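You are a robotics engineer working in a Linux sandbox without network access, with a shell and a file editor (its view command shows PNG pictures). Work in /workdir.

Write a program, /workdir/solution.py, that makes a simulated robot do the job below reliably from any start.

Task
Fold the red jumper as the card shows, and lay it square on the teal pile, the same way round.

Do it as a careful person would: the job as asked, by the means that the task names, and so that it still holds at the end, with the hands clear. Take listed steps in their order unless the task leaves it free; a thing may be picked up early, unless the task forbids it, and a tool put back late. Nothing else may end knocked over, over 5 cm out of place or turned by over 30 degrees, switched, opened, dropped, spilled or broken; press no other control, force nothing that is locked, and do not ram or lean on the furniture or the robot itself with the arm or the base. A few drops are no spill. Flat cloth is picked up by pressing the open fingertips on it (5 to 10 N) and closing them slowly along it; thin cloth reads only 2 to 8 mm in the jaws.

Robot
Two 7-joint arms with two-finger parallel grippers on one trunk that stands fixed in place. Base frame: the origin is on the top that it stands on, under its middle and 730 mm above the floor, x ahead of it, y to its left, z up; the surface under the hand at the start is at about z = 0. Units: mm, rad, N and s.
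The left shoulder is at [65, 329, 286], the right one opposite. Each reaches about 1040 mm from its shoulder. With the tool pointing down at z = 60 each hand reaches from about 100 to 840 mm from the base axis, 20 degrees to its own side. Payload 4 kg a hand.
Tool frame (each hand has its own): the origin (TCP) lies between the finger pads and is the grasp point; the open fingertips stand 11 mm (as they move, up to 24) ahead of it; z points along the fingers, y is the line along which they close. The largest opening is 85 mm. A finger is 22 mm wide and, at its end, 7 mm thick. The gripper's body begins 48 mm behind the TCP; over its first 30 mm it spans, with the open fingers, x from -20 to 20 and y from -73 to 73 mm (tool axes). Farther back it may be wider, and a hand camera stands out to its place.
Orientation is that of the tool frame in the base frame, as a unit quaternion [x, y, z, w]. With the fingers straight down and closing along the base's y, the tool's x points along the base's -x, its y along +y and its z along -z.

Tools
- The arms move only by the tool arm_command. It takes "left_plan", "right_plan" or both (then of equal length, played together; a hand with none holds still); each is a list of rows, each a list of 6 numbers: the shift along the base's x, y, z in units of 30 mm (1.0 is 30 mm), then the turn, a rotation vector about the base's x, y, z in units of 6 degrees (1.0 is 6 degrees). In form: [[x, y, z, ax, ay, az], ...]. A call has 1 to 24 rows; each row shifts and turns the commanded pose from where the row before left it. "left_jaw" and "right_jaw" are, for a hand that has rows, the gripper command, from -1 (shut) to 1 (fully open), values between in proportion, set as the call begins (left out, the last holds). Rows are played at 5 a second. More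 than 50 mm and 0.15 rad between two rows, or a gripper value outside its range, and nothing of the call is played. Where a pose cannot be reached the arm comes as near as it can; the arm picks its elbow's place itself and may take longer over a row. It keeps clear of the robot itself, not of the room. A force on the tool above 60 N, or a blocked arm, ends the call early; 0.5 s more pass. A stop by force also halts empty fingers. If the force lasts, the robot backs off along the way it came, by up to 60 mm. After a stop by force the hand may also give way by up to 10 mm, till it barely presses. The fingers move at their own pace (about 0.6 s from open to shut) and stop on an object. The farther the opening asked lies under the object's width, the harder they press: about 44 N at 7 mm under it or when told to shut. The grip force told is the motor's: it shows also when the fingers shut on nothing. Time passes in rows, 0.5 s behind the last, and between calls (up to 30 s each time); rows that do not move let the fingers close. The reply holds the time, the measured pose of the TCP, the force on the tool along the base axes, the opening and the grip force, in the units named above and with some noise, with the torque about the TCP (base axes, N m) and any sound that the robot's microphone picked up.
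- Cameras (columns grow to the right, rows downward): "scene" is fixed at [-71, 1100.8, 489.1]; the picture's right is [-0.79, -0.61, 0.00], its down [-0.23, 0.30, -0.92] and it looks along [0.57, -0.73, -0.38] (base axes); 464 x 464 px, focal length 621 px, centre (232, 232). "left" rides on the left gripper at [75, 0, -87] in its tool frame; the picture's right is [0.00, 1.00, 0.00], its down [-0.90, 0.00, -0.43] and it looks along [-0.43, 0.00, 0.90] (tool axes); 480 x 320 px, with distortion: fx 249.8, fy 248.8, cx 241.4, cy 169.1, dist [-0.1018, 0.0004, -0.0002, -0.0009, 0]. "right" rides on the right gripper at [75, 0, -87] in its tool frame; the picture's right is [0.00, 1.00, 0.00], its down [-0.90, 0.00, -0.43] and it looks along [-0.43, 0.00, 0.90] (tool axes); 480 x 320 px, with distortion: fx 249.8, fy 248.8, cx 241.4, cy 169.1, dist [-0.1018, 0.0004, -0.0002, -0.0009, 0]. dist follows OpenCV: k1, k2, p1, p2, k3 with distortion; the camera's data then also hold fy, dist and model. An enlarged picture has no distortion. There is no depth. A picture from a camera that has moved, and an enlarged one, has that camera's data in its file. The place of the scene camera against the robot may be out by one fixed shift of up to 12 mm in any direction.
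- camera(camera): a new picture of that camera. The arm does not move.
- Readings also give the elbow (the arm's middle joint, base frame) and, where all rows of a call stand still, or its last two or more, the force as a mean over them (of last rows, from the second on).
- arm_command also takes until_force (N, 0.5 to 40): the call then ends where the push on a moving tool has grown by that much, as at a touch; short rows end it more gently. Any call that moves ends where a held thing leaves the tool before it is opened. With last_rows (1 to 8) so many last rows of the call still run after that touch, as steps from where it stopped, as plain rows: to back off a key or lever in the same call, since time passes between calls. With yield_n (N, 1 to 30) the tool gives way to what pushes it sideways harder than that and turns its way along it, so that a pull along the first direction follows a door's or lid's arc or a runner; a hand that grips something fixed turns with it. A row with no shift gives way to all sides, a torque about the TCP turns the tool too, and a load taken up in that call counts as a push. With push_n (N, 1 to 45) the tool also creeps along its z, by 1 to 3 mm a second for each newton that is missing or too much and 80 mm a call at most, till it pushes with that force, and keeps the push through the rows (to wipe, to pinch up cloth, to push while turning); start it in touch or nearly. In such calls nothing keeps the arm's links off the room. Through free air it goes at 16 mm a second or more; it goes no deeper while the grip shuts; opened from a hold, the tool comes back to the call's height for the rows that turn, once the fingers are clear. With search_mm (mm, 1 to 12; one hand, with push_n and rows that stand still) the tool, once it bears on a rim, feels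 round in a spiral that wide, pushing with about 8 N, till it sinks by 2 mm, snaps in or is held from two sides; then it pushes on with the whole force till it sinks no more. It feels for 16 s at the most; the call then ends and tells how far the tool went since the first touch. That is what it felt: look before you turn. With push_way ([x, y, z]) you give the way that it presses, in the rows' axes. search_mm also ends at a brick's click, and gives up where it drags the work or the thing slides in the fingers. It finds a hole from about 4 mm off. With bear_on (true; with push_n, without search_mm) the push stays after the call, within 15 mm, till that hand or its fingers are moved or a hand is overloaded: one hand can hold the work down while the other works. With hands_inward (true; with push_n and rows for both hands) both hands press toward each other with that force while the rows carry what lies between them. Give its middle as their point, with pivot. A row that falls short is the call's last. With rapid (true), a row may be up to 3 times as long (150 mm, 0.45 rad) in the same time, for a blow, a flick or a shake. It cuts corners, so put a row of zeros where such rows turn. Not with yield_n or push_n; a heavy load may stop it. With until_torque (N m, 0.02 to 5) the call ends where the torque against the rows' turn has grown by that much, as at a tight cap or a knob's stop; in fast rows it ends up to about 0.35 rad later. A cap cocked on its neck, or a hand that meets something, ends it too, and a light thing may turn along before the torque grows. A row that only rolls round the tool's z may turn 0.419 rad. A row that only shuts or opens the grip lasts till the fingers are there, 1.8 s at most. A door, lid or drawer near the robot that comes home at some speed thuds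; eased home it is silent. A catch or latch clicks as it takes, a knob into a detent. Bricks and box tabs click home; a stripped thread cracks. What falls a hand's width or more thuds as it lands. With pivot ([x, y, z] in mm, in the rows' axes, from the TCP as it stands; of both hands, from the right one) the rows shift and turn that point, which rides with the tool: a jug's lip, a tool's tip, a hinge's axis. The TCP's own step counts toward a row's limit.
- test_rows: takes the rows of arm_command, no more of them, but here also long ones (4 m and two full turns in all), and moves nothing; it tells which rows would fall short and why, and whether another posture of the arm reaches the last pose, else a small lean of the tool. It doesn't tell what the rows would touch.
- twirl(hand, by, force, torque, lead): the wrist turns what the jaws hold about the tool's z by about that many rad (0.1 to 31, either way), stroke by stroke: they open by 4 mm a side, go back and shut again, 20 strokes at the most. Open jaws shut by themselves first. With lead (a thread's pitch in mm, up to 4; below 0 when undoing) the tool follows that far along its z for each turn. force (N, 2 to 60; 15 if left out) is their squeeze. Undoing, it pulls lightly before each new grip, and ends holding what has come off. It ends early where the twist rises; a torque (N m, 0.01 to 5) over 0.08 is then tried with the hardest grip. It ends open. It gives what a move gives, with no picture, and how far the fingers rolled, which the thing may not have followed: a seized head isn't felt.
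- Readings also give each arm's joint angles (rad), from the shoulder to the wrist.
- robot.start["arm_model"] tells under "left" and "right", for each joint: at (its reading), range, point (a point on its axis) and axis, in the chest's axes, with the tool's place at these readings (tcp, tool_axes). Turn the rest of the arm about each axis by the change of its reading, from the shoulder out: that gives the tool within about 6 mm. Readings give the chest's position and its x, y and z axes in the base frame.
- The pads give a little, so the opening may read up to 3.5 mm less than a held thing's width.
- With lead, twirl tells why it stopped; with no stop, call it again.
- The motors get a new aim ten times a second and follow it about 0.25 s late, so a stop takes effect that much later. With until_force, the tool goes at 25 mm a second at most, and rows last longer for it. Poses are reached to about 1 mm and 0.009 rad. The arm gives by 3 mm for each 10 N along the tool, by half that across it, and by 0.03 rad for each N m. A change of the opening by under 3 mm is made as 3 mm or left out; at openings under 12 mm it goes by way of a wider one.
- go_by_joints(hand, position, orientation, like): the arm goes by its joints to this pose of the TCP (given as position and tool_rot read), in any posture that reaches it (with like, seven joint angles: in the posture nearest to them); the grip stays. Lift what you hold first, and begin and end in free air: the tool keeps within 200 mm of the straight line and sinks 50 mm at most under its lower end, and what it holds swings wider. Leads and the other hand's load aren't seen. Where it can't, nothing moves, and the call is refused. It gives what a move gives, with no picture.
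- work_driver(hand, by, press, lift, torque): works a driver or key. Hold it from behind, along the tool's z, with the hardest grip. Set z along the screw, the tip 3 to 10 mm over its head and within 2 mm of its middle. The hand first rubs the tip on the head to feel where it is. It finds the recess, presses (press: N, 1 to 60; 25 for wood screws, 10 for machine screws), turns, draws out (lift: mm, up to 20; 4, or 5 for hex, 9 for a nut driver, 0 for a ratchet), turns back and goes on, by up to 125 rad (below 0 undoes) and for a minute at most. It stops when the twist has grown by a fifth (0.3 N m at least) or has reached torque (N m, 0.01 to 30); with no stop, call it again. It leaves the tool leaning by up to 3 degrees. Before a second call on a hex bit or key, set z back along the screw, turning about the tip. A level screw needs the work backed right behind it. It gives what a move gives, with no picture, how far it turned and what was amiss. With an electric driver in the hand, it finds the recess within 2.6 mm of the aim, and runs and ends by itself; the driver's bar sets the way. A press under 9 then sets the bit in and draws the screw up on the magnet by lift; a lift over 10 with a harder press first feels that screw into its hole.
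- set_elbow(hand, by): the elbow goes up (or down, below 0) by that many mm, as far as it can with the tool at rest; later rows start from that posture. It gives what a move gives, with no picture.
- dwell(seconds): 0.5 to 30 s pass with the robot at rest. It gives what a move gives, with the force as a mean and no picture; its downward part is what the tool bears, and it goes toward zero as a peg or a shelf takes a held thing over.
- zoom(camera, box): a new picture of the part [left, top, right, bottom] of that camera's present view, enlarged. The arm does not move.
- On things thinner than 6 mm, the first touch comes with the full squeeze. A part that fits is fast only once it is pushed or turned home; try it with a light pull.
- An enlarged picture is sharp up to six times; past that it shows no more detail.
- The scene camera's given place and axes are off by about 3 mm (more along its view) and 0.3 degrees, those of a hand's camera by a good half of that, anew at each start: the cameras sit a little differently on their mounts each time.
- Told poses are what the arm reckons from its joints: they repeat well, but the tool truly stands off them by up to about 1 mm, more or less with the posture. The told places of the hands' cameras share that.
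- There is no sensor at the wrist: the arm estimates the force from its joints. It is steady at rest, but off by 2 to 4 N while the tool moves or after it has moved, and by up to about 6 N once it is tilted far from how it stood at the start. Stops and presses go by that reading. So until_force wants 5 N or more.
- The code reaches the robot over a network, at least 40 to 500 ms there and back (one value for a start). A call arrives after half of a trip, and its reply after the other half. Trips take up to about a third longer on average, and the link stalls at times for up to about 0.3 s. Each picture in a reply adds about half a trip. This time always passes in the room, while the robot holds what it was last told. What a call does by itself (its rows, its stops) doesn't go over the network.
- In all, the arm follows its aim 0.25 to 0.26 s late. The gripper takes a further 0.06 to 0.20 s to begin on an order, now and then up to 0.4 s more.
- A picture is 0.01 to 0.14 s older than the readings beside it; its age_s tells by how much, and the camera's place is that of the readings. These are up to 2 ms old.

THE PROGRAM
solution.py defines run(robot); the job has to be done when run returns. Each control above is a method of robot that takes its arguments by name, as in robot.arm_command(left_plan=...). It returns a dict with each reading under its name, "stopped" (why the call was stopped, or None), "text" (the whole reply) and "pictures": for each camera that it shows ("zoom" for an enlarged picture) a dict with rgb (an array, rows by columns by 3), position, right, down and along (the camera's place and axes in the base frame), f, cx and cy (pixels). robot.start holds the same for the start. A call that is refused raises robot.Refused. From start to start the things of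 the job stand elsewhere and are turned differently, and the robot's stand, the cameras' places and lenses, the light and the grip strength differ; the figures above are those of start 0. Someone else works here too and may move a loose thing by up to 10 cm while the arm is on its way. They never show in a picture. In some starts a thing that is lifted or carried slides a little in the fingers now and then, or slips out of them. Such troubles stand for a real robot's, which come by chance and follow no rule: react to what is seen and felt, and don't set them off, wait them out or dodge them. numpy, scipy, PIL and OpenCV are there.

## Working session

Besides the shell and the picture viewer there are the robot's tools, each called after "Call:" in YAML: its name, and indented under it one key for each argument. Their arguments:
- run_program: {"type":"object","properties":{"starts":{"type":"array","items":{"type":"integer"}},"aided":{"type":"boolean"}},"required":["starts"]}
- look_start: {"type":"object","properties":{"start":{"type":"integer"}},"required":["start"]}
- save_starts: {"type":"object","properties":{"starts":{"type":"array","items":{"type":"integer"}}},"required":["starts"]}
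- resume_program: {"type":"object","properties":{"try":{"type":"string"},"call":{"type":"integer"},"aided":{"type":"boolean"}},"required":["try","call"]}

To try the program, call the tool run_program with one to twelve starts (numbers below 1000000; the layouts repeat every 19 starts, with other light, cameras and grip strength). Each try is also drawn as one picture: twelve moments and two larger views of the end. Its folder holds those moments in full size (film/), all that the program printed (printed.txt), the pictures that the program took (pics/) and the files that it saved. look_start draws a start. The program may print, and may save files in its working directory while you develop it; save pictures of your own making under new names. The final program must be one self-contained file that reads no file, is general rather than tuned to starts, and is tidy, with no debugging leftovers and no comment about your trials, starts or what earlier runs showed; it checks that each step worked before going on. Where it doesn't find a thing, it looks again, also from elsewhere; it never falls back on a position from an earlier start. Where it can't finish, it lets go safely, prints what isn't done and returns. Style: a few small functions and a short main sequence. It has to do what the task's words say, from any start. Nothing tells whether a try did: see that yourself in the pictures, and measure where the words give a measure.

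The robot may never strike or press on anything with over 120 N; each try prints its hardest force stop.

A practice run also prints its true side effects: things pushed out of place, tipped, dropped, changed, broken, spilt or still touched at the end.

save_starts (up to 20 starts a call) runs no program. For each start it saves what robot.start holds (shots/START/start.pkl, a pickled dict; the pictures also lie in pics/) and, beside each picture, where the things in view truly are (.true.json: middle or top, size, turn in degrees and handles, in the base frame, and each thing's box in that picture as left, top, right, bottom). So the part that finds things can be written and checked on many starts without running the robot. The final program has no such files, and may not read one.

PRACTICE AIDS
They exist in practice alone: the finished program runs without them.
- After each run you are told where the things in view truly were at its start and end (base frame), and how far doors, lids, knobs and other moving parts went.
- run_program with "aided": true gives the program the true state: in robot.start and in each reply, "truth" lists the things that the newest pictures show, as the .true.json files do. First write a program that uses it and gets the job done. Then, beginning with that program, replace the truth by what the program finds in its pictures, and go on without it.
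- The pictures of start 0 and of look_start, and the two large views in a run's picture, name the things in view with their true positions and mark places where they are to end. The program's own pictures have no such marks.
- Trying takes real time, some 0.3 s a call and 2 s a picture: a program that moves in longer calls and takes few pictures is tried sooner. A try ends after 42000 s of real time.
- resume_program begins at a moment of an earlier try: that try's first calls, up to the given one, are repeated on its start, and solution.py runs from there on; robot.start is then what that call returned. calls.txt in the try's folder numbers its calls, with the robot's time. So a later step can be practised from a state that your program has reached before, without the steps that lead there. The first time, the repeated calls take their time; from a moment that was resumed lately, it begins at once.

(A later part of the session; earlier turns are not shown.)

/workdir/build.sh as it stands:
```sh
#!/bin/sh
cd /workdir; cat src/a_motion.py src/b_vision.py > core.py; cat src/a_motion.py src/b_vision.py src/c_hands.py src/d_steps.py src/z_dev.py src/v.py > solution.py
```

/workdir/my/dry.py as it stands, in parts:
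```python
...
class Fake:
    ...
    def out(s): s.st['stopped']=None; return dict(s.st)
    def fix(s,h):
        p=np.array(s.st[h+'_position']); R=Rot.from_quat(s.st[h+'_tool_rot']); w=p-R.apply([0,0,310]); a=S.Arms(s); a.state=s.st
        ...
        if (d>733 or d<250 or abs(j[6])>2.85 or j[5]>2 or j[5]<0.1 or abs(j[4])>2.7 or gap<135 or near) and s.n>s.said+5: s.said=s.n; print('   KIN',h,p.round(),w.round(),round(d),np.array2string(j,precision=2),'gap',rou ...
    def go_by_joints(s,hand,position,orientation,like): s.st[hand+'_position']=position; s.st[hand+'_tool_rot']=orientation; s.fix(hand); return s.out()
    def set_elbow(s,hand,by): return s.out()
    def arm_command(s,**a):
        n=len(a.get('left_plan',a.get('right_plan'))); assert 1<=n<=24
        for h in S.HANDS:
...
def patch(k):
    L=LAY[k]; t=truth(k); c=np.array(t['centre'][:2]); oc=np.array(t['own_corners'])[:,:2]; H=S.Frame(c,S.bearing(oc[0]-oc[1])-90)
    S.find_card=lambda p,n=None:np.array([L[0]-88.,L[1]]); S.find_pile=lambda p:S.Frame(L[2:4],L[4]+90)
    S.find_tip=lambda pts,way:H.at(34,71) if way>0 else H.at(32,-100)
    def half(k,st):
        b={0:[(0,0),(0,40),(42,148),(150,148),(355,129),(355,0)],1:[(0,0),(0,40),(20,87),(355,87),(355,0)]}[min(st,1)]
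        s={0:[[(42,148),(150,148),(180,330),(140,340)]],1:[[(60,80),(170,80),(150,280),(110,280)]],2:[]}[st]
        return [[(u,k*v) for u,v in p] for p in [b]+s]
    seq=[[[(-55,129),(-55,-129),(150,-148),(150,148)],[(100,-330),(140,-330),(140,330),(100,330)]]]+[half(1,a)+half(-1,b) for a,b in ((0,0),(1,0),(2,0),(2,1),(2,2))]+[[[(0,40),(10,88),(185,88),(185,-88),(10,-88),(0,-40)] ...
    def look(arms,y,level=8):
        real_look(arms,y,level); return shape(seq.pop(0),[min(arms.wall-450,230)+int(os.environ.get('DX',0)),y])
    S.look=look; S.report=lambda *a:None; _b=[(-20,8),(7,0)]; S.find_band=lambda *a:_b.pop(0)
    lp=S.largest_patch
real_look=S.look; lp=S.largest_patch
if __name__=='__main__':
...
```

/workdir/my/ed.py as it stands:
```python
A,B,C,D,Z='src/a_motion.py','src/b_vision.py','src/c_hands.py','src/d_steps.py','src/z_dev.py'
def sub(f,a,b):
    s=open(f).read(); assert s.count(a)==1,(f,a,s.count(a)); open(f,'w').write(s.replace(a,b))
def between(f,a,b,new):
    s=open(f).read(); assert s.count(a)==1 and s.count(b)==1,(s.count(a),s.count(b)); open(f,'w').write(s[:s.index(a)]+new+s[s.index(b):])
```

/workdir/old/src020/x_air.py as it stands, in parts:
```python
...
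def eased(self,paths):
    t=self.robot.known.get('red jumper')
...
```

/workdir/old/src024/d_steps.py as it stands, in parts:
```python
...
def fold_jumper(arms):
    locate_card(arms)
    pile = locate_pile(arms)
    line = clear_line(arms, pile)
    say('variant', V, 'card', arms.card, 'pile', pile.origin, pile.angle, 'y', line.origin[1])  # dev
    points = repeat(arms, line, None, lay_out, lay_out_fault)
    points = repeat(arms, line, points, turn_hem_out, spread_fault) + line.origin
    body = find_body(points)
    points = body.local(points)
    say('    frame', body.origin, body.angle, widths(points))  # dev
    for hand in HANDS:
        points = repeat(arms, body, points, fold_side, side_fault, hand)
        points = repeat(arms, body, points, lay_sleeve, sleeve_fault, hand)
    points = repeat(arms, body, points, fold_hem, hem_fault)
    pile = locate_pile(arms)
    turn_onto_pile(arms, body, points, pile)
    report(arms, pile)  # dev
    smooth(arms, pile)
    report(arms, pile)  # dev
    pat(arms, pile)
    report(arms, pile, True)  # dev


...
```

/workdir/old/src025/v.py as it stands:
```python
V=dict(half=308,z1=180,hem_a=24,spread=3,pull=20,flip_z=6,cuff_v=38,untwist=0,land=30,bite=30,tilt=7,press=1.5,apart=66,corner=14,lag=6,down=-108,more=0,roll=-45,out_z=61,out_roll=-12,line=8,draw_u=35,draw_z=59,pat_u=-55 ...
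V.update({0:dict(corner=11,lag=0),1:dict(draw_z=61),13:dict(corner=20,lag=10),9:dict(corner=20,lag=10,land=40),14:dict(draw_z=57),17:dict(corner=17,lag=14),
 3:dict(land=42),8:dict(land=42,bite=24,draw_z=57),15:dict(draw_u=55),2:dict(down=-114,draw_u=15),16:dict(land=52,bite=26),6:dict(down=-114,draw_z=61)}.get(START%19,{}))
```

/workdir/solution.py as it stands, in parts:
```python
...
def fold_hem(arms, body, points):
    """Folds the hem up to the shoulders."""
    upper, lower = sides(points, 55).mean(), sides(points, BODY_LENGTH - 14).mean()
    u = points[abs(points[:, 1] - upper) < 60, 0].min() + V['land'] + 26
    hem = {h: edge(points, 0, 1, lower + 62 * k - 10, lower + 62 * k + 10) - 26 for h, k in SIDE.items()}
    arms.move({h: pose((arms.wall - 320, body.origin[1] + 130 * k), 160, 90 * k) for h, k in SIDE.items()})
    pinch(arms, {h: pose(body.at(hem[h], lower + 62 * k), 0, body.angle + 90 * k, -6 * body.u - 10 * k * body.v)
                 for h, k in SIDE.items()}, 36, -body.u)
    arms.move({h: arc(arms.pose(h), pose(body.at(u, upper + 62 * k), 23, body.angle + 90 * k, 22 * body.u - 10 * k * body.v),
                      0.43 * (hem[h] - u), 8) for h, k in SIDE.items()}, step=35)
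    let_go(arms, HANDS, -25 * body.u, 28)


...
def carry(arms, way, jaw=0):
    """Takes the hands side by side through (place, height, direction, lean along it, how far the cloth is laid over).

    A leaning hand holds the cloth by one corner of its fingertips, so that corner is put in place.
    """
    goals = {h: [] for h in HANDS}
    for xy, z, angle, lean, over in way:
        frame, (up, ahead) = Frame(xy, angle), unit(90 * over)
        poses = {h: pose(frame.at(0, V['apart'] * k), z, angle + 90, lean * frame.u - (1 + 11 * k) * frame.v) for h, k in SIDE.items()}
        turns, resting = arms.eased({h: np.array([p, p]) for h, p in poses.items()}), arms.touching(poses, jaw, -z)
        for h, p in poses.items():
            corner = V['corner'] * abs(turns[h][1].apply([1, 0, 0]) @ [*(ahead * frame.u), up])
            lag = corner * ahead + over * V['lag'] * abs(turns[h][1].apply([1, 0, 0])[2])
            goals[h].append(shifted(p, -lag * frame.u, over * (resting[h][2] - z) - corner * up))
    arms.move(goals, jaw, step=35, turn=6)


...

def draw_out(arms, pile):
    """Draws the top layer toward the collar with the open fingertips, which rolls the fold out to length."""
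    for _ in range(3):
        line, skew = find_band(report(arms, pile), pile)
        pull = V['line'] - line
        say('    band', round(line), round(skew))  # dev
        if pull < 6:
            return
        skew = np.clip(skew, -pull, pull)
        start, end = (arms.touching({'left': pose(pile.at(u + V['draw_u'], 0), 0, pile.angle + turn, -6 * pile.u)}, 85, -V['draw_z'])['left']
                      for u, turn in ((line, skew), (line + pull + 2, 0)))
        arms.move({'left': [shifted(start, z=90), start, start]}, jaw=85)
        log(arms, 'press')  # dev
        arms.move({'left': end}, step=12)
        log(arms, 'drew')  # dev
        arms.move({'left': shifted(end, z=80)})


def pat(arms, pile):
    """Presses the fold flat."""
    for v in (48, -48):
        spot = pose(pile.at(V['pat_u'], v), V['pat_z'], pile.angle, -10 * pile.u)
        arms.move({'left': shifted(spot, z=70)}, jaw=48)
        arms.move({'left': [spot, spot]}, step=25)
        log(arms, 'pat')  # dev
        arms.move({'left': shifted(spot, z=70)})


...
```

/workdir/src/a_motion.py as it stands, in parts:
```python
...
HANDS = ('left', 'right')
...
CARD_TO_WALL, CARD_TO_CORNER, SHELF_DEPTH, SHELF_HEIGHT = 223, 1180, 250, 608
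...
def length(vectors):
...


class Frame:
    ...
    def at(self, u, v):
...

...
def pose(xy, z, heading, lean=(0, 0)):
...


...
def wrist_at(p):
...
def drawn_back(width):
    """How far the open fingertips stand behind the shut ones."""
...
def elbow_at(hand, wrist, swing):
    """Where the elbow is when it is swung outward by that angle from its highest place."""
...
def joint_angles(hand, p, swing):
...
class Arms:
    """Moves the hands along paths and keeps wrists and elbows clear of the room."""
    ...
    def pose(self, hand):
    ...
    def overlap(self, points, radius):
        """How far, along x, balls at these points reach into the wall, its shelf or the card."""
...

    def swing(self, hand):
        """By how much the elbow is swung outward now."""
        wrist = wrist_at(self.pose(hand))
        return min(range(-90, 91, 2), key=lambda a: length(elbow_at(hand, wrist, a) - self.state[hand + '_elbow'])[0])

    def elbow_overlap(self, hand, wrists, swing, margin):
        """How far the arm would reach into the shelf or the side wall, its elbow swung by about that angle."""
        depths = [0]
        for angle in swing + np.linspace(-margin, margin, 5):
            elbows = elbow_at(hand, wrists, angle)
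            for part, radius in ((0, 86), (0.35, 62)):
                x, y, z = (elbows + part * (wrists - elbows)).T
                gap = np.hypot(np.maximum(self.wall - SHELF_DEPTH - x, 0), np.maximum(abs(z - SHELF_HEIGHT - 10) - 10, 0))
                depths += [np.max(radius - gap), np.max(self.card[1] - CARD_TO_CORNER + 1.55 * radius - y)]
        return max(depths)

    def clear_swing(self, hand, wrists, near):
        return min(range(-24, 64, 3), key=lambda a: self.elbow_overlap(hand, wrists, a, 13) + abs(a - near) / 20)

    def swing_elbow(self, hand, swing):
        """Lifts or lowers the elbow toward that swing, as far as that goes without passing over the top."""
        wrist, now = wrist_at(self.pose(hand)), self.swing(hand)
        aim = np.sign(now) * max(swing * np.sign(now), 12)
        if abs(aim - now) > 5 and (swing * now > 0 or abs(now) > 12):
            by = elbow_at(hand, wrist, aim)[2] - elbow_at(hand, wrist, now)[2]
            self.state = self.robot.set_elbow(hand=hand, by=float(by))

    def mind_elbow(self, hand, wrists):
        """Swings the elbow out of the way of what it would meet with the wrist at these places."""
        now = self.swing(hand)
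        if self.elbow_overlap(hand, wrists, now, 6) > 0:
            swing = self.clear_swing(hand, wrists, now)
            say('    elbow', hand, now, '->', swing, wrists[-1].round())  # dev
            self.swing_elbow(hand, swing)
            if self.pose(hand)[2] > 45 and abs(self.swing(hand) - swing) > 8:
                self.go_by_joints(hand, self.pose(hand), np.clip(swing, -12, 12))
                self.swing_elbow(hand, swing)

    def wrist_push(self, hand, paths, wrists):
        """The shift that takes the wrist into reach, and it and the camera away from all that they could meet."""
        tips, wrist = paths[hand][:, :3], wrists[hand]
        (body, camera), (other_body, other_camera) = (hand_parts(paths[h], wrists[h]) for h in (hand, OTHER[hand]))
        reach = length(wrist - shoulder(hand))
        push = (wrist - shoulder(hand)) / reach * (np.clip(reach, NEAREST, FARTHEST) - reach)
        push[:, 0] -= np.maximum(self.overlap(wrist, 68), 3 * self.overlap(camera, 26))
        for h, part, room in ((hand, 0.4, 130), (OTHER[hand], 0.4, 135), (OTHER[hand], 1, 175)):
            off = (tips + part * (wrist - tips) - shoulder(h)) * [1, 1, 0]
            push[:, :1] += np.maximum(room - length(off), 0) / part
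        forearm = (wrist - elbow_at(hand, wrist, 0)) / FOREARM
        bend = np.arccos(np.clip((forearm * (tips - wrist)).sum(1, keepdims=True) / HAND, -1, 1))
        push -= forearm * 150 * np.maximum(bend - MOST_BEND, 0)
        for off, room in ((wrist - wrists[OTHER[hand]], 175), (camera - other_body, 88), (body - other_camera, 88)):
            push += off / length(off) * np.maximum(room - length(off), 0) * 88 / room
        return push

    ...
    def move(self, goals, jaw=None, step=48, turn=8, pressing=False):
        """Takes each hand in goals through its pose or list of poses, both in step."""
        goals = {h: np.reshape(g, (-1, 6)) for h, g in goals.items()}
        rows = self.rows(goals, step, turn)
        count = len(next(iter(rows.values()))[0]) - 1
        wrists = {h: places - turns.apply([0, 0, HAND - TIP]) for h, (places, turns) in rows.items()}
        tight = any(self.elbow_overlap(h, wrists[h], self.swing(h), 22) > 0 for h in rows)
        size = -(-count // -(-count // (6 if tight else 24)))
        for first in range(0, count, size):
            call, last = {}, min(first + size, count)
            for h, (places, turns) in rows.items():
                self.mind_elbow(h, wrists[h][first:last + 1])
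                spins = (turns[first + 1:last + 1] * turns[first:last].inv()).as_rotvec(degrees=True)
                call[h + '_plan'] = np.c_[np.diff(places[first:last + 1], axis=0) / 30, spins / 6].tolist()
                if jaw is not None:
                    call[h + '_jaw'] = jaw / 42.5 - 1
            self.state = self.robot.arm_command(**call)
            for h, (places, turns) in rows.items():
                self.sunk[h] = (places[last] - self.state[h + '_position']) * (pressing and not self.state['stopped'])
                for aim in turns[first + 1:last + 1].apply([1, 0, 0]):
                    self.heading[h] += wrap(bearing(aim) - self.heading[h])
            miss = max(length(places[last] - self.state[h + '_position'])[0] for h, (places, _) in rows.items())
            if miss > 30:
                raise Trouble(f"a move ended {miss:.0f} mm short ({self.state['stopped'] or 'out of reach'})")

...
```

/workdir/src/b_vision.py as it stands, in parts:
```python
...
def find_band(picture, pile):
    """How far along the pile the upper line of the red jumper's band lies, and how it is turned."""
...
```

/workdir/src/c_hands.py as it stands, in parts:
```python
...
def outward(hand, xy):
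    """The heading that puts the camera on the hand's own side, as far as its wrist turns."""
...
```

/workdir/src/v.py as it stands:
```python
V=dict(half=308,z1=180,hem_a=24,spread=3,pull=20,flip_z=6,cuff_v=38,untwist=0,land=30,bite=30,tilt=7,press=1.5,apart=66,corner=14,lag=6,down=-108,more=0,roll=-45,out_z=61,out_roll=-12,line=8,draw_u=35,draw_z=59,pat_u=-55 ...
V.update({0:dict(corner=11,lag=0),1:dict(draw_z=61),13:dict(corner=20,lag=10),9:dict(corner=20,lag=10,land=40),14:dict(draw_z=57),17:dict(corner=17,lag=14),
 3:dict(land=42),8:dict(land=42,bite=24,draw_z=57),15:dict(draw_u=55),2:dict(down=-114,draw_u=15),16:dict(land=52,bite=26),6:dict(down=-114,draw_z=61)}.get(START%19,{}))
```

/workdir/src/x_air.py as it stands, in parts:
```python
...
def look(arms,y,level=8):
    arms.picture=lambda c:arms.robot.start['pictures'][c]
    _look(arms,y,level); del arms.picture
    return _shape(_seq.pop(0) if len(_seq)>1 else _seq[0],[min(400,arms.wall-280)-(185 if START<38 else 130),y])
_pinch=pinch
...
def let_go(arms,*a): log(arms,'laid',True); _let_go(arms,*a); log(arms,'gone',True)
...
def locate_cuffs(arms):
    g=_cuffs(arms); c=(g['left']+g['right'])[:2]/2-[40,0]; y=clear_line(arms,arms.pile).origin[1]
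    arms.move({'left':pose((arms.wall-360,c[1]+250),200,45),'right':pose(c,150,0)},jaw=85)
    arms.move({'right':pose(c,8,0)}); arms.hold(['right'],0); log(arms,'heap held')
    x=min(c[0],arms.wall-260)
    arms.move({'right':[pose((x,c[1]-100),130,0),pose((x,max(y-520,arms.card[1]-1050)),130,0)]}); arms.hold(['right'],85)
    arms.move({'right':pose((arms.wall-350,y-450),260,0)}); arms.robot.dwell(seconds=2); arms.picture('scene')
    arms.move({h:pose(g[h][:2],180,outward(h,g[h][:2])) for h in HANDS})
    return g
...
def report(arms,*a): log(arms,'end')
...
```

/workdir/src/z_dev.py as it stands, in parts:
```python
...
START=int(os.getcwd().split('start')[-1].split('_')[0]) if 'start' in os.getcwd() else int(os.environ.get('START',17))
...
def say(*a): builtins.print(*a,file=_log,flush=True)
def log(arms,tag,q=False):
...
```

View /workdir/my/m.png

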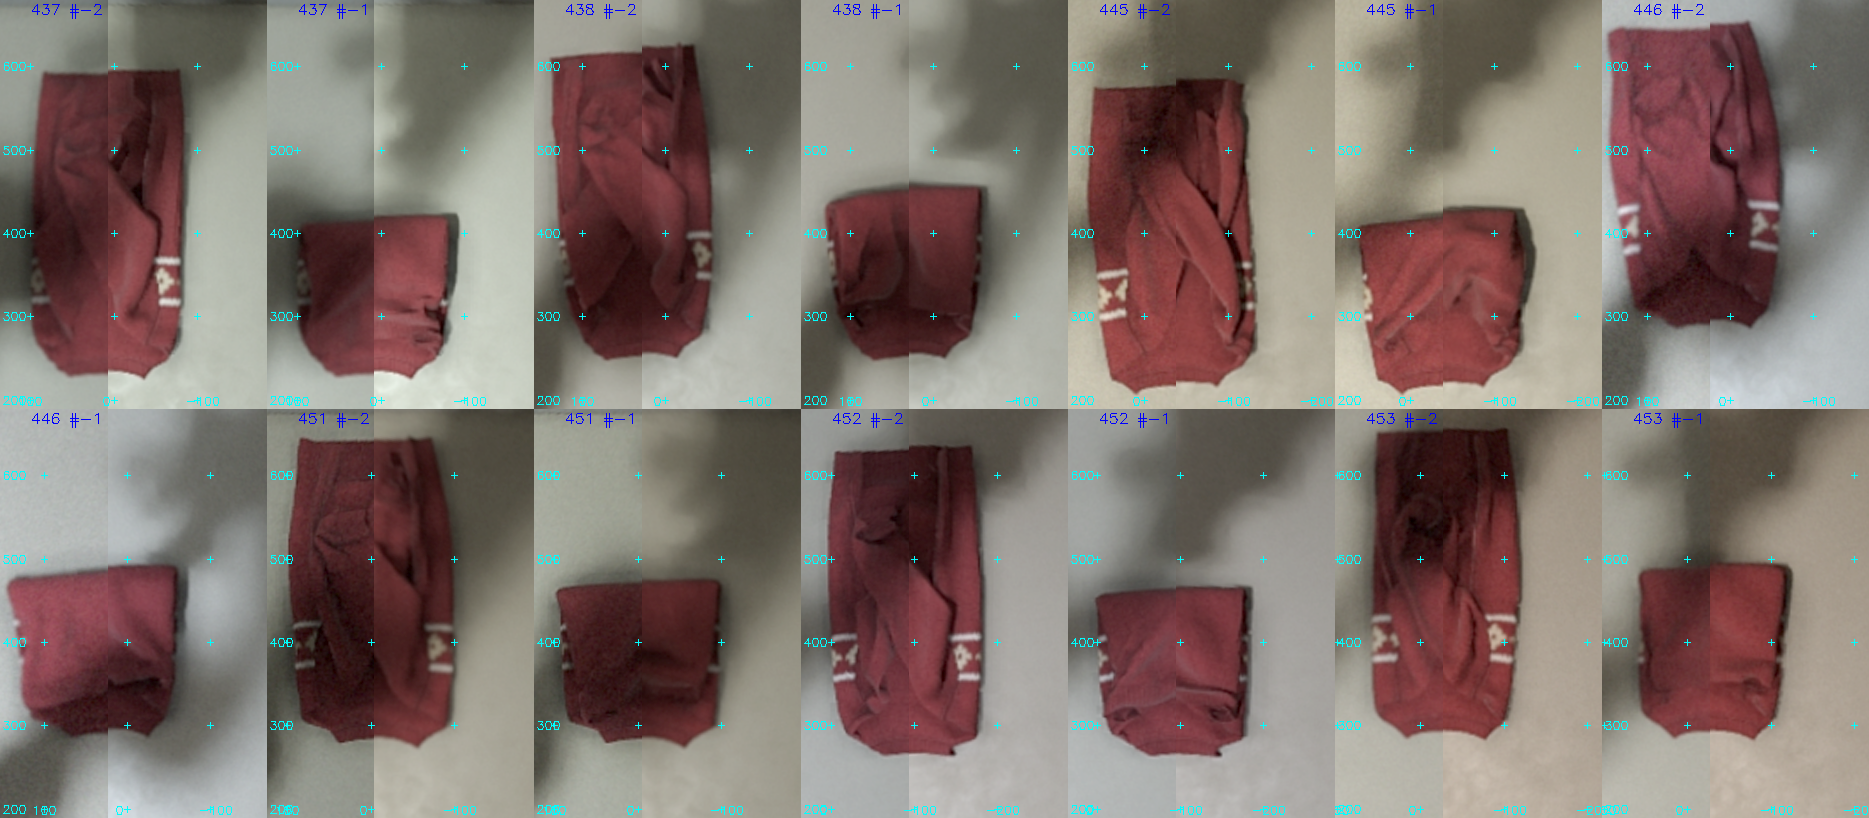

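```bash
cd /workdir && python3 - <<'E'
import sys; sys.path.insert(0,'my')
from ed import *
sub(D,"""        turns, resting = arms.eased(""","""        side = np.degrees(np.arcsin(arms.eased({h: np.array([p, p]) for h, p in poses.items()})['right'][1].apply([0, 0, 1])[:2] @ frame.v))
        poses['right'][3] += V['twist'] * (1 - over) * np.clip((side - 20) / 20, 0, 1)
        turns, resting = arms.eased(""")
between(D,"def draw_out(","def pat(",'''def fingertips(pile, u, v, z, width, turn=0):
    """The pose that puts the left hand's open fingertips side by side across the pile."""
    return pose(pile.at(u, v), z + 1 - drawn_back(width), pile.angle + turn, -6 * pile.u)


def comb(arms, pile):
    """Strokes over the collar, so that it unfolds and spreads."""
    arms.move({'left': [fingertips(pile, -22, 0, z, 44) for z in (140, 68)] + [fingertips(pile, 40, 0, 66, 44)]}, jaw=44, step=30)
    arms.move({'left': [fingertips(pile, u, 0, z, 85) for u, z in ((50, 63), (60, 62), (90, 62), (90, 140))]}, jaw=85, step=30)


def draw_out(arms, pile):
    """Draws the top layer toward the collar with the open fingertips, which rolls the fold out to length."""
    for _ in range(3):
        line, skew = find_band(report(arms, pile), pile)
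        pull = V['line'] - line
        say('    band', round(line), round(skew))  # dev
        if pull < 5:
            return
        start, pull = line + V['draw_u'], 1.15 * pull + 4
        arms.move({'left': [fingertips(pile, start, 0, z, 85, np.clip(skew, -pull, pull)) for z in (150, V['draw_z'], V['draw_z'])]}, jaw=85, pressing=True)
        log(arms, 'press')  # dev
        arms.move({'left': fingertips(pile, start + pull, 0, V['draw_z'], 85)}, step=12, pressing=True)
        log(arms, 'drew')  # dev
        arms.move({'left': fingertips(pile, start + pull, 0, 140, 85)})


''')
sub(D,"""    draw_out(arms, pile)
    pat""","""    report(arms, pile)  # dev
    comb(arms, pile)
    draw_out(arms, pile)
    pat""")
sub(D,"let_go(arms, HANDS, -25 * body.u, 28)","let_go(arms, HANDS, -34 * body.u, 28)")
open('src/v.py','w').write('''V=dict(half=308,z1=180,hem_a=24,spread=3,pull=20,flip_z=6,cuff_v=38,sweep=32,land=24,bite=36,tilt=7,press=1.5,apart=66,corner=16,lag=11,twist=0,down=-108,more=0,roll=-45,out_z=61,out_roll=-12,line=7,draw_u=25,draw_z=56.5,pat_u=-55,pat_z=59)
if START//19%2: V.update(twist=90,corner=12,lag=8)
''')
s=open('src/x_air.py').read()
s=s.replace("((0,0),(1,0),(2,0),(2,1),(2,2))","((0,0),(1,0),(1,1),(2,1),(2,2))").replace("-(185 if START<38 else 130)","-(175 if START<57 else 140)").replace("min(400,arms.wall-280)","min(430,arms.wall-275)+25").replace("max(y-520,arms.card[1]-1050)","max(y-520,arms.card[1]-1030)")
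s+="_b=[(-20,8),(7,0)]\ndef find_band(*a): return _b.pop(0)\n"
open('src/x_air.py','w').write(s)
s=open('my/dry.py').read()
s=s.replace("((0,0),(1,0),(2,0),(2,1),(2,2))","((0,0),(1,0),(1,1),(2,1),(2,2))").replace("[min(arms.wall-450,230)+","[min(arms.wall-425,260)+")
s=s.replace("def go_by_joints(s,hand,position,orientation,like): s.st[hand+'_position']=position; s.st[hand+'_tool_rot']=orientation; s.fix(hand); return s.out()",
"""def go_by_joints(s,hand,position,orientation,like):
        s.st[hand+'_position']=position; s.st[hand+'_tool_rot']=orientation; a=S.Arms(s); a.state=s.st; p=a.pose(hand)
        s.sw[hand]=min(range(-30,70,3),key=lambda w:abs(S.joint_angles(hand,p,w)-like)[:4].sum()); s.fix(hand); return s.out()""")
s=s.replace("def set_elbow(s,hand,by): return s.out()","""def set_elbow(s,hand,by):
        a=S.Arms(s); a.state=s.st; w=S.wrist_at(a.pose(hand)); z=s.st[hand+'_elbow'][2]+by; k=1 if s.sw[hand]>=0 else -1
        s.sw[hand]=k*min(range(10,90),key=lambda q:abs(S.elbow_at(hand,w,k*q)[2]-z)); s.fix(hand); return s.out()""")
open('my/dry.py','w').write(s)
E
./build.sh; time Q=1 START=17 python3 my/dry.py 2 9 10 7 2>&1 | cut -c1-150 | grep -v -E "fault|variant|tips|hem|frame|band|KIN.*gap 1[4-9]. \[\]|KIN.*gap [2-9].. \[\]"
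```

```text
===== 2
    elbow right 0 -> -24 [ 621. -251.  340.]
   KIN right [597. -29. 124.] [565.   3. 430.] 622 [ 0.58  0.86  0.    1.14  0.16  1.12 -0.65] gap 181 [array([663., -19., 218.])]
   KIN right [597. -11.  25.] [565.  21. 332.] 617 [ 0.61  1.01  0.    1.16  0.18  0.95 -0.71] gap 188 [array([663.,  -1., 119.])]
    elbow right 0 -> -21 [ 565. -225.  312.]
   KIN right [597. -78.  63.] [ 565. -170.  358.] 534 [ 0.31  0.81 -0.    1.53 -0.43  0.65  0.01] gap 192 [array([ 663., -106.,  153.])]
    elbow right 0 -> -21 [ 565. -225.  312.]
    elbow right 0 -> -24 [ 565. -257.  387.]
   KIN right [ 597. -127.  108.] [ 565. -257.  387.] 520 [ 0.14  0.73 -0.    1.59 -0.63  0.75  0.29] gap 189 [array([ 663., -167.,  193.])]
   KIN left [ 597. -193.   64.] [565. -98. 357.] 665 [ 0.7   1.09 -0.    0.89 -0.22  0.89 -0.59] gap 218 [array([ 663., -165.,  154.])]
   KIN left [ 597. -145.  108.] [565. -15. 387.] 620 [ 0.6   0.93 -0.    1.15 -0.43  0.77 -0.36] gap 210 [array([ 663., -105.,  193.])]
    elbow right 0 -> 51 [ 598. -258.  481.]
    elbow right 50 -> 42 [ 237. -203.  430.]
    elbow left 0 -> 9 [516. 418. 333.]
rows 673
===== 9
    elbow right 0 -> -12 [ 330. -243.  664.]
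    elbow right 0 -> -9 [ 385. -274.  554.]
rows 670
===== 10
    elbow left 0 -> 54 [458. 332. 333.]
    elbow right 0 -> -15 [ 263. -261.  664.]
    elbow left 0 -> -21 [496. 155. 452.]
    elbow right 0 -> -18 [496. -77. 452.]
    elbow left -20 -> -24 [575. 155. 340.]
    elbow left -22 -> 48 [575. 155. 340.]
    elbow left -10 -> 51 [575. 155. 340.]
    elbow left -10 -> -24 [542. 157. 443.]
    elbow right -18 -> -24 [542. -79. 443.]
    elbow left -24 -> -24 [487. 160. 458.]
    elbow right 0 -> -9 [515. 178. 430.]
   KIN right [538. 114. 134.] [538. 141. 443.] 690 [ 0.83  1.04  0.18  0.71 -0.09  1.45 -0.72] gap 237 [array([613., 121., 220.])]
   KIN right [553. 165.  42.] [515. 196. 348.] 698 [ 0.9   1.21  0.17  0.64  0.    1.28 -0.84] gap 187 [array([616., 175., 137.])]
   KIN right [553. 113.  67.] [515.  63. 370.] 607 [ 0.81  0.93  0.19  1.22 -0.28  0.82 -0.54] gap 183 [array([616.,  98., 161.])]
    elbow right -8 -> -18 [515. -50. 311.]
   KIN right [553.  48.  75.] [515. -82. 353.] 522 [ 0.75  0.84  0.43  1.58 -1.08  0.72  0.29] gap 167 [array([616.,   8., 161.])]
    elbow left 0 -> -15 [ 515. -101.  430.]
   KIN left [538. -35. 134.] [538. -63. 443.] 639 [ 0.8   0.9   0.26  1.05 -0.14  1.27 -0.59] gap 216 [array([613., -43., 220.])]
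   KIN left [553. -87.  42.] [ 515. -119.  348.] 642 [ 0.88  1.05  0.24  1.03 -0.05  1.06 -0.73] gap 172 [array([616., -97., 137.])]
    elbow left -12 -> 54 [515. 130. 311.]
   KIN left [553. -35.  68.] [515.  16. 371.] 559 [ 0.76  0.84  0.28  1.43 -0.42  0.73 -0.3 ] gap 205 [array([616., -19., 162.])]
    elbow left -12 -> 48 [515. 130. 311.]
    elbow left -12 -> 63 [515. 162. 386.]
   KIN left [553.  32.  75.] [515. 162. 353.] 489 [ 0.55  0.76  0.3   1.71 -1.03  0.67  0.45] gap 207 [array([616.,  72., 161.])]
    elbow right 0 -> -9 [ 283. -236.  542.]
    elbow left 0 -> -12 [518.  -0. 409.]
    elbow left 0 -> -24 [554. 161. 481.]
    elbow right 0 -> -24 [554. -83. 481.]
    elbow left -24 -> -24 [575. 159. 379.]
    elbow right -24 -> -24 [575. -81. 379.]
    elbow left -24 -> 57 [575. 159. 329.]
    elbow left 58 -> -24 [441. 159. 448.]
    elbow left 0 -> 15 [468. 600. 332.]
rows 678
===== 7
    elbow right -2 -> -24 [442.   6. 383.]
    elbow left 0 -> -18 [356. 158. 333.]
    elbow left -18 -> 63 [319. 337. 346.]
    elbow left 0 -> -24 [449. 107. 453.]
    elbow right 0 -> -24 [ 449. -127.  453.]
    elbow left -24 -> -24 [526. 107. 340.]
    elbow right -24 -> -24 [ 526. -127.  340.]
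    elbow left -24 -> 51 [526. 107. 340.]
    elbow right -24 -> 54 [ 526. -127.  340.]
    elbow left -12 -> 54 [526. 107. 340.]
    elbow right -12 -> 54 [ 526. -127.  340.]
    elbow left -12 -> 63 [493. 109. 443.]
    elbow right -12 -> 63 [ 493. -129.  443.]
    elbow left -12 -> -24 [438. 112. 458.]
    elbow right -12 -> -24 [ 438. -132.  458.]
    elbow right 0 -> -24 [457.  21. 462.]
   KIN right [494.  73. 132.] [490. 101. 440.] 628 [ 1.02  0.91  0.52  1.11 -0.34  1.27 -0.55] gap 202 [array([567.,  81., 219.])]
   KIN right [505. 117.  42.] [464. 149. 348.] 630 [ 1.08  1.06  0.48  1.1  -0.29  1.05 -0.68] gap 148 [array([567., 127., 138.])]
    elbow right -24 -> 57 [ 464. -101.  311.]
   KIN right [505.  64.  68.] [464.  13. 372.] 537 [ 0.87  0.8   0.29  1.52 -0.41  0.66 -0.39] gap 182 [array([567.,  49., 163.])]
    elbow right -12 -> 51 [ 464. -101.  311.]
    elbow right -12 -> 63 [ 464. -133.  386.]
   KIN right [505.  -3.  75.] [ 464. -133.  353.] 454 [ 0.67  0.71  0.32  1.84 -1.14  0.59  0.49] gap 200 [array([567., -43., 162.])]
    elbow right -12 -> -24 [ 354. -170.  504.]
    elbow left 0 -> -24 [457. -41. 462.]
   KIN left [494. -93. 132.] [ 490. -121.  440.] 642 [ 1.02  0.94  0.51  1.03 -0.34  1.31 -0.59] gap 208 [array([ 567., -101.,  219.])]
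   KIN left [ 505. -137.   42.] [ 464. -169.  348.] 645 [ 1.08  1.09  0.47  1.01 -0.28  1.1  -0.71] gap 147 [array([ 567., -147.,  138.])]
   KIN left [505. -93.  65.] [464. -63. 371.] 569 [ 1.05  0.91  0.54  1.39 -0.56  0.82 -0.37] gap 162 [array([567., -84., 161.])]
    elbow left -24 -> 57 [464.  81. 311.]
   KIN left [505. -49.  33.] [464.  81. 311.] 475 [-0.08  1.17 -1.15  1.76  1.38  0.67 -1.65] gap 265 [array([567.,  -9., 120.])]
    elbow left 58 -> -24 [354. 150. 504.]
    elbow left 0 -> -24 [312. 297. 333.]
    elbow left -24 -> -24 [310. 279. 333.]
    elbow left -24 -> -24 [295. 170. 466.]
    elbow right 0 -> -12 [ 312. -317.  333.]
    elbow right -12 -> -12 [ 310. -299.  333.]
    elbow right -12 -> -24 [ 294. -190.  466.]
    elbow left 0 -> -24 [505. 112. 481.]
    elbow right 0 -> -24 [ 505. -132.  481.]
    elbow left -24 -> -24 [526. 110. 379.]
    elbow right -24 -> -24 [ 526. -130.  379.]
    elbow left -24 -> 60 [526. 110. 329.]
    elbow right -24 -> 60 [ 526. -130.  329.]
    elbow left 60 -> -24 [392. 110. 448.]
    elbow right 60 -> -24 [ 392. -130.  448.]
    elbow left 12 -> -6 [156. 109. 418.]
    elbow right 12 -> -6 [ 156. -129.  418.]
    elbow left 0 -> 21 [419. 648. 304.]
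rows 671
real	1m17.137s
user	1m15.698s
sys	0m0.776s
```

```bash
cd /workdir && python3 - <<'E'
import sys; sys.path.insert(0,'my')
from ed import *
between(A,"    def swing(self, hand):","    def swing_elbow(",'''    def swing(self, hand):
        """By how much the elbow is swung outward now."""
        elbows = elbow_at(hand, wrist_at(self.pose(hand)), np.arange(-90, 91)[:, None])
        return np.argmin(length(elbows - self.state[hand + '_elbow'])) - 90

    def elbow_overlap(self, hand, wrists, swing, margin):
        """How far the arm would reach into the side wall or the shelf, which it is to pass with the elbow outward."""
        wall = self.card[1] - CARD_TO_CORNER + 133 - elbow_at(hand, wrists, swing + margin)[:, 1]
        elbows = elbow_at(hand, wrists, max(swing - margin, 0))
        x, _, z = np.array([elbows, elbows + 0.35 * (wrists - elbows)]).T
        gaps = np.hypot(np.maximum(self.wall - SHELF_DEPTH - x, 0), np.maximum(abs(z - SHELF_HEIGHT - 10) - 10, 0))
        return max(wall.max(), np.max([85, 62] - gaps), 0)

    def clear_swing(self, hand, wrists, near):
        return min(range(-24, 64, 3), key=lambda a: self.elbow_overlap(hand, wrists, a, 10) + abs(a - near) / 20)

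''')
sub(A,"self.elbow_overlap(hand, wrists, now, 6) > 0","self.elbow_overlap(hand, wrists, now, 4) > 0")
sub(A,"self.mind_elbow(h, wrists[h][first:last + 1])","self.mind_elbow(h, wrists[h][first:last + 4])")
sub(A,"            if self.pose(hand)[2] > 45 and abs(self.swing(hand) - swing) > 8:","            if self.pose(hand)[2] > 45 and abs(self.swing(hand) - swing) > 6:")
E
./build.sh; time Q=1 START=17 python3 my/dry.py 2 10 7 2>&1 | cut -c1-150 | grep -v -E "fault|variant|tips|hem|frame|band|KIN.*gap 1[4-9]. |KIN.*gap [2-9].. " | tr -s ' ' | tr '\n' ';'
```

```text
===== 2; elbow right 0 -> 42 [ 621. -251. 340.]; elbow right 0 -> 45 [ 565. -225. 312.]; elbow right 0 -> 36 [ 565. -225. 312.]; elbow right 0 -> 42 [ 565. -257. 387.]; elbow right 0 -> 48 [ 621. -256. 413.];rows 673;===== 10; elbow left 0 -> 48 [458. 332. 333.]; elbow right 0 -> -9 [ 278. -209. 632.]; elbow left 0 -> 0 [575. 155. 340.]; elbow right -3 -> -3 [575. -77. 340.]; elbow left 0 -> 63 [575. 155. 340.]; elbow right -12 -> -12 [575. -77. 340.]; elbow right -12 -> 36 [575. -77. 340.]; elbow right -12 -> 42 [575. -77. 340.]; elbow right -12 -> -12 [509. -81. 452.]; elbow left 63 -> 9 [454. 162. 467.]; elbow right -12 -> -12 [454. -84. 467.]; elbow left 12 -> 9 [400. 165. 483.]; elbow right -12 -> -12 [400. -87. 483.]; elbow right 0 -> 42 [515. -50. 311.]; elbow right 0 -> 39 [515. -50. 311.]; elbow right 0 -> 0 [515. -82. 386.]; elbow right 0 -> 0 [ 403. -121. 504.]; elbow left 0 -> 0 [ 515. -101. 430.]; elbow left 0 -> 51 [515. 130. 311.]; elbow left 0 -> 45 [515. 130. 311.]; elbow left 0 -> 60 [515. 162. 386.]; elbow left 0 -> 0 [403. 199. 504.]; elbow left 0 -> 0 [575. 159. 413.]; elbow right 0 -> 0 [575. -81. 413.]; elbow left 0 -> 63 [575. 159. 379.]; elbow right 0 -> 63 [575. -81. 379.]; elbow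 right 63 -> 54 [575. -81. 329.]; elbow left 63 -> 63 [317. 159. 452.]; elbow right 54 -> 9 [317. -81. 452.]; elbow left 63 -> 36 [175. 115. 364.]; elbow left 0 -> 12 [468. 600. 332.];rows 678;===== 7; elbow right 0 -> 0 [442. 6. 383.]; elbow left 0 -> 0 [356. 158. 333.]; elbow right 0 -> 57 [442. 6. 333.]; elbow left 0 -> 60 [356. 158. 335.]; elbow left 0 -> 0 [303. 207. 484.]; elbow right 57 -> 9 [345. -72. 484.]; elbow right 11 -> 12 [ 319. -287. 346.]; elbow right 11 -> 12 [ 319. -287. 346.]; elbow right 11 -> 12 [ 293. -287. 474.]; elbow left 0 -> 0 [526. 107. 340.]; elbow right 0 -> 0 [ 526. -127. 340.]; elbow left 0 -> 63 [526. 107. 340.]; elbow right 0 -> 63 [ 526. -127. 340.]; elbow left 63 -> 63 [460. 110. 452.]; elbow right 63 -> 63 [ 460. -130. 452.]; elbow left 63 -> 9 [405. 113. 467.]; elbow right 63 -> 9 [ 405. -133. 467.]; elbow left 12 -> 9 [351. 116. 483.]; elbow right 12 -> 9 [ 351. -136. 483.]; elbow right 0 -> 0 [464. 131. 429.]; elbow right 0 -> 63 [464. 131. 429.]; elbow right 63 -> 9 [ 354. -170. 504.]; elbow left 0 -> 0 [ 464. -151. 429.]; elbow left 0 -> 63 [ 464. -151. 429.]; elbow left 63 -> 9 [354. 150. 504.]; elbow left 0 -> 63 [312. 297. 333.]; elbow left 63 -> 9 [295. 90. 510.]; elbow left 12 -> 9 [410. -22. 476.]; elbow left 12 -> 9 [526. -83. 334.]; elbow left 12 -> 54 [526. -83. 334.]; elbow left 54 -> 9 [274. 120. 504.]; elbow left 13 -> 12 [274. 120. 504.]; elbow right 0 -> 0 [ 312. -317. 333.]; elbow right 0 -> 0 [ 310. -299. 333.]; elbow right 0 -> 0 [ 294. -110. 510.]; elbow right 0 -> 0 [526. 63. 334.]; elbow right 0 -> 57 [526. 63. 334.]; elbow right 57 -> 9 [ 274. -140. 504.]; elbow right 12 -> 12 [ 274. -140. 504.]; elbow left 0 -> 0 [526. 110. 413.]; elbow right 0 -> 0 [ 526. -130. 413.]; elbow left 0 -> 63 [526. 110. 379.]; elbow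 right 0 -> 63 [ 526. -130. 379.]; elbow left 63 -> 9 [267. 110. 453.]; elbow right 63 -> 9 [ 267. -130. 453.]; elbow left 12 -> 12 [106. 88. 357.]; elbow left 0 -> 18 [419. 648. 304.];rows 671;
real	0m46.725s
user	0m45.977s
sys	0m0.503s
```

```bash
cd /workdir && python3 - <<'E'
import sys; sys.path.insert(0,'my')
from ed import *
between(A,"    def elbow_overlap(","    def swing_elbow(",'''    def elbow_overlap(self, hand, wrists, swing):
        """How far, for each place of the wrist, the elbow reaches into the shelf and into the side wall."""
        x, y, z = elbow_at(hand, wrists, swing).T
        gap = np.hypot(np.maximum(self.wall - SHELF_DEPTH - x, 0), np.maximum(SHELF_HEIGHT - z, 0))
        return np.maximum([85 - gap, self.card[1] - CARD_TO_CORNER + 133 - y], 0)

    def elbow_fault(self, hand, wrists, swing, margin):
        return max(self.elbow_overlap(hand, wrists, swing + off).max() for off in (-margin, 0, margin))

    def clear_swing(self, hand, wrists, near):
        return min(range(-33, 61, 3), key=lambda a: self.elbow_fault(hand, wrists, a, 9) + abs(a - near) / 20 + 2 * max(a - max(near, 33), 0))

''')
sub(A,"self.elbow_overlap(hand, wrists, now, 4) > 0","self.elbow_fault(hand, wrists, now, 4) > 0")
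sub(A,"self.elbow_overlap(h, wrists[h], self.swing(h), 22) > 0","self.elbow_fault(h, wrists[h], self.swing(h), 20) > 0")
sub(A,"        push[:, 0] -= np.maximum(self.overlap(wrist, 68), 3 * self.overlap(camera, 26))\n","""        shelf = np.minimum(*(self.elbow_overlap(hand, wrist, swing)[0] for swing in (-22, 22)))
        push[:, 0] -= np.max([self.overlap(wrist, 68), 3 * self.overlap(camera, 26), 2 * shelf], 0)
""")
E
./build.sh; time Q=1 START=17 python3 my/dry.py 2 10 7 2>&1 | cut -c1-150 | grep -v -E "fault|variant|tips|hem|frame|band|KIN.*gap 1[4-9]. |KIN.*gap [2-9].. " | tr -s ' ' | tr '\n' ';' | sed 's/elbow //g'
```

```text
===== 2; right 0 -> -18 [ 621. -251. 340.]; right 0 -> -15 [ 565. -225. 312.]; right 0 -> -15 [ 565. -225. 312.]; right 0 -> -18 [ 565. -257. 387.]; right 0 -> -9 [ 621. -256. 413.]; right -9 -> -21 [ 621. -256. 379.];rows 673;===== 10; right 0 -> -9 [ 278. -209. 632.]; left 0 -> -30 [575. 155. 340.]; right 0 -> -21 [575. -77. 340.]; right 0 -> -15 [515. -50. 311.]; right 0 -> -15 [515. -50. 311.]; right 0 -> -18 [515. -82. 386.]; right 0 -> -12 [ 403. -121. 504.]; left 0 -> -24 [515. 130. 311.]; left 0 -> -24 [515. 130. 311.]; left 0 -> -27 [515. 162. 386.]; left 0 -> -12 [403. 199. 504.]; left 0 -> -9 [575. -34. 334.]; left 0 -> -27 [575. 159. 413.]; right 0 -> -21 [575. -81. 413.]; left 0 -> 12 [468. 600. 332.];rows 678;===== 7; right 0 -> -15 [442. 6. 383.]; left 0 -> -15 [356. 158. 333.]; left -12 -> 12 [308. 344. 346.]; left 0 -> -33 [475. 107. 341.]; right 0 -> -33 [ 463. -127. 341.]; KIN right [ 492. -127. 32.] [ 463. -127. 341.] 455 [ 0.96 0.87 0.79 1.84 -0.88 0.72 -1.27] gap 127 []; right 0 -> -15 [464. 131. 429.]; right -12 -> -33 [ 464. -101. 311.]; KIN left [231. 80. 74.] [217. 29. 379.] 352 [ 1.09 0.48 -0. 2.18 0.2 0.61 -1.26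] gap 90 []; KIN left [229. 10. 80.] [ 198. -121. 359.] 477 [ 1.27 0.71 0. 1.75 0.25 1.08 -1.44] gap 104 []; left 0 -> -15 [ 464. -151. 429.]; left -12 -> -27 [464. 66. 335.]; KIN left [505. -49. 33.] [464. 81. 311.] 475 [ 0.94 0.91 0.61 1.76 -1.44 0.74 0.57] gap 129 [array([567., -9., 120.])]; left 0 -> -33 [308. 285. 333.]; right 0 -> -33 [ 307. -283. 332.]; left 0 -> -33 [515. 110. 416.]; right 0 -> -33 [ 512. -130. 417.]; KIN right [513. -76. 45.] [ 466. -129. 346.] 457 [ 0.96 0.86 0.79 1.83 -1.14 0.74 -1.11] gap 133 []; left 0 -> 18 [419. 648. 304.];rows 671;
real	0m56.842s
user	0m56.579s
sys	0m0.433s
```

```bash
cd /workdir && ./build.sh && cat src/x_air.py >> solution.py
```

```text
(no output)
```

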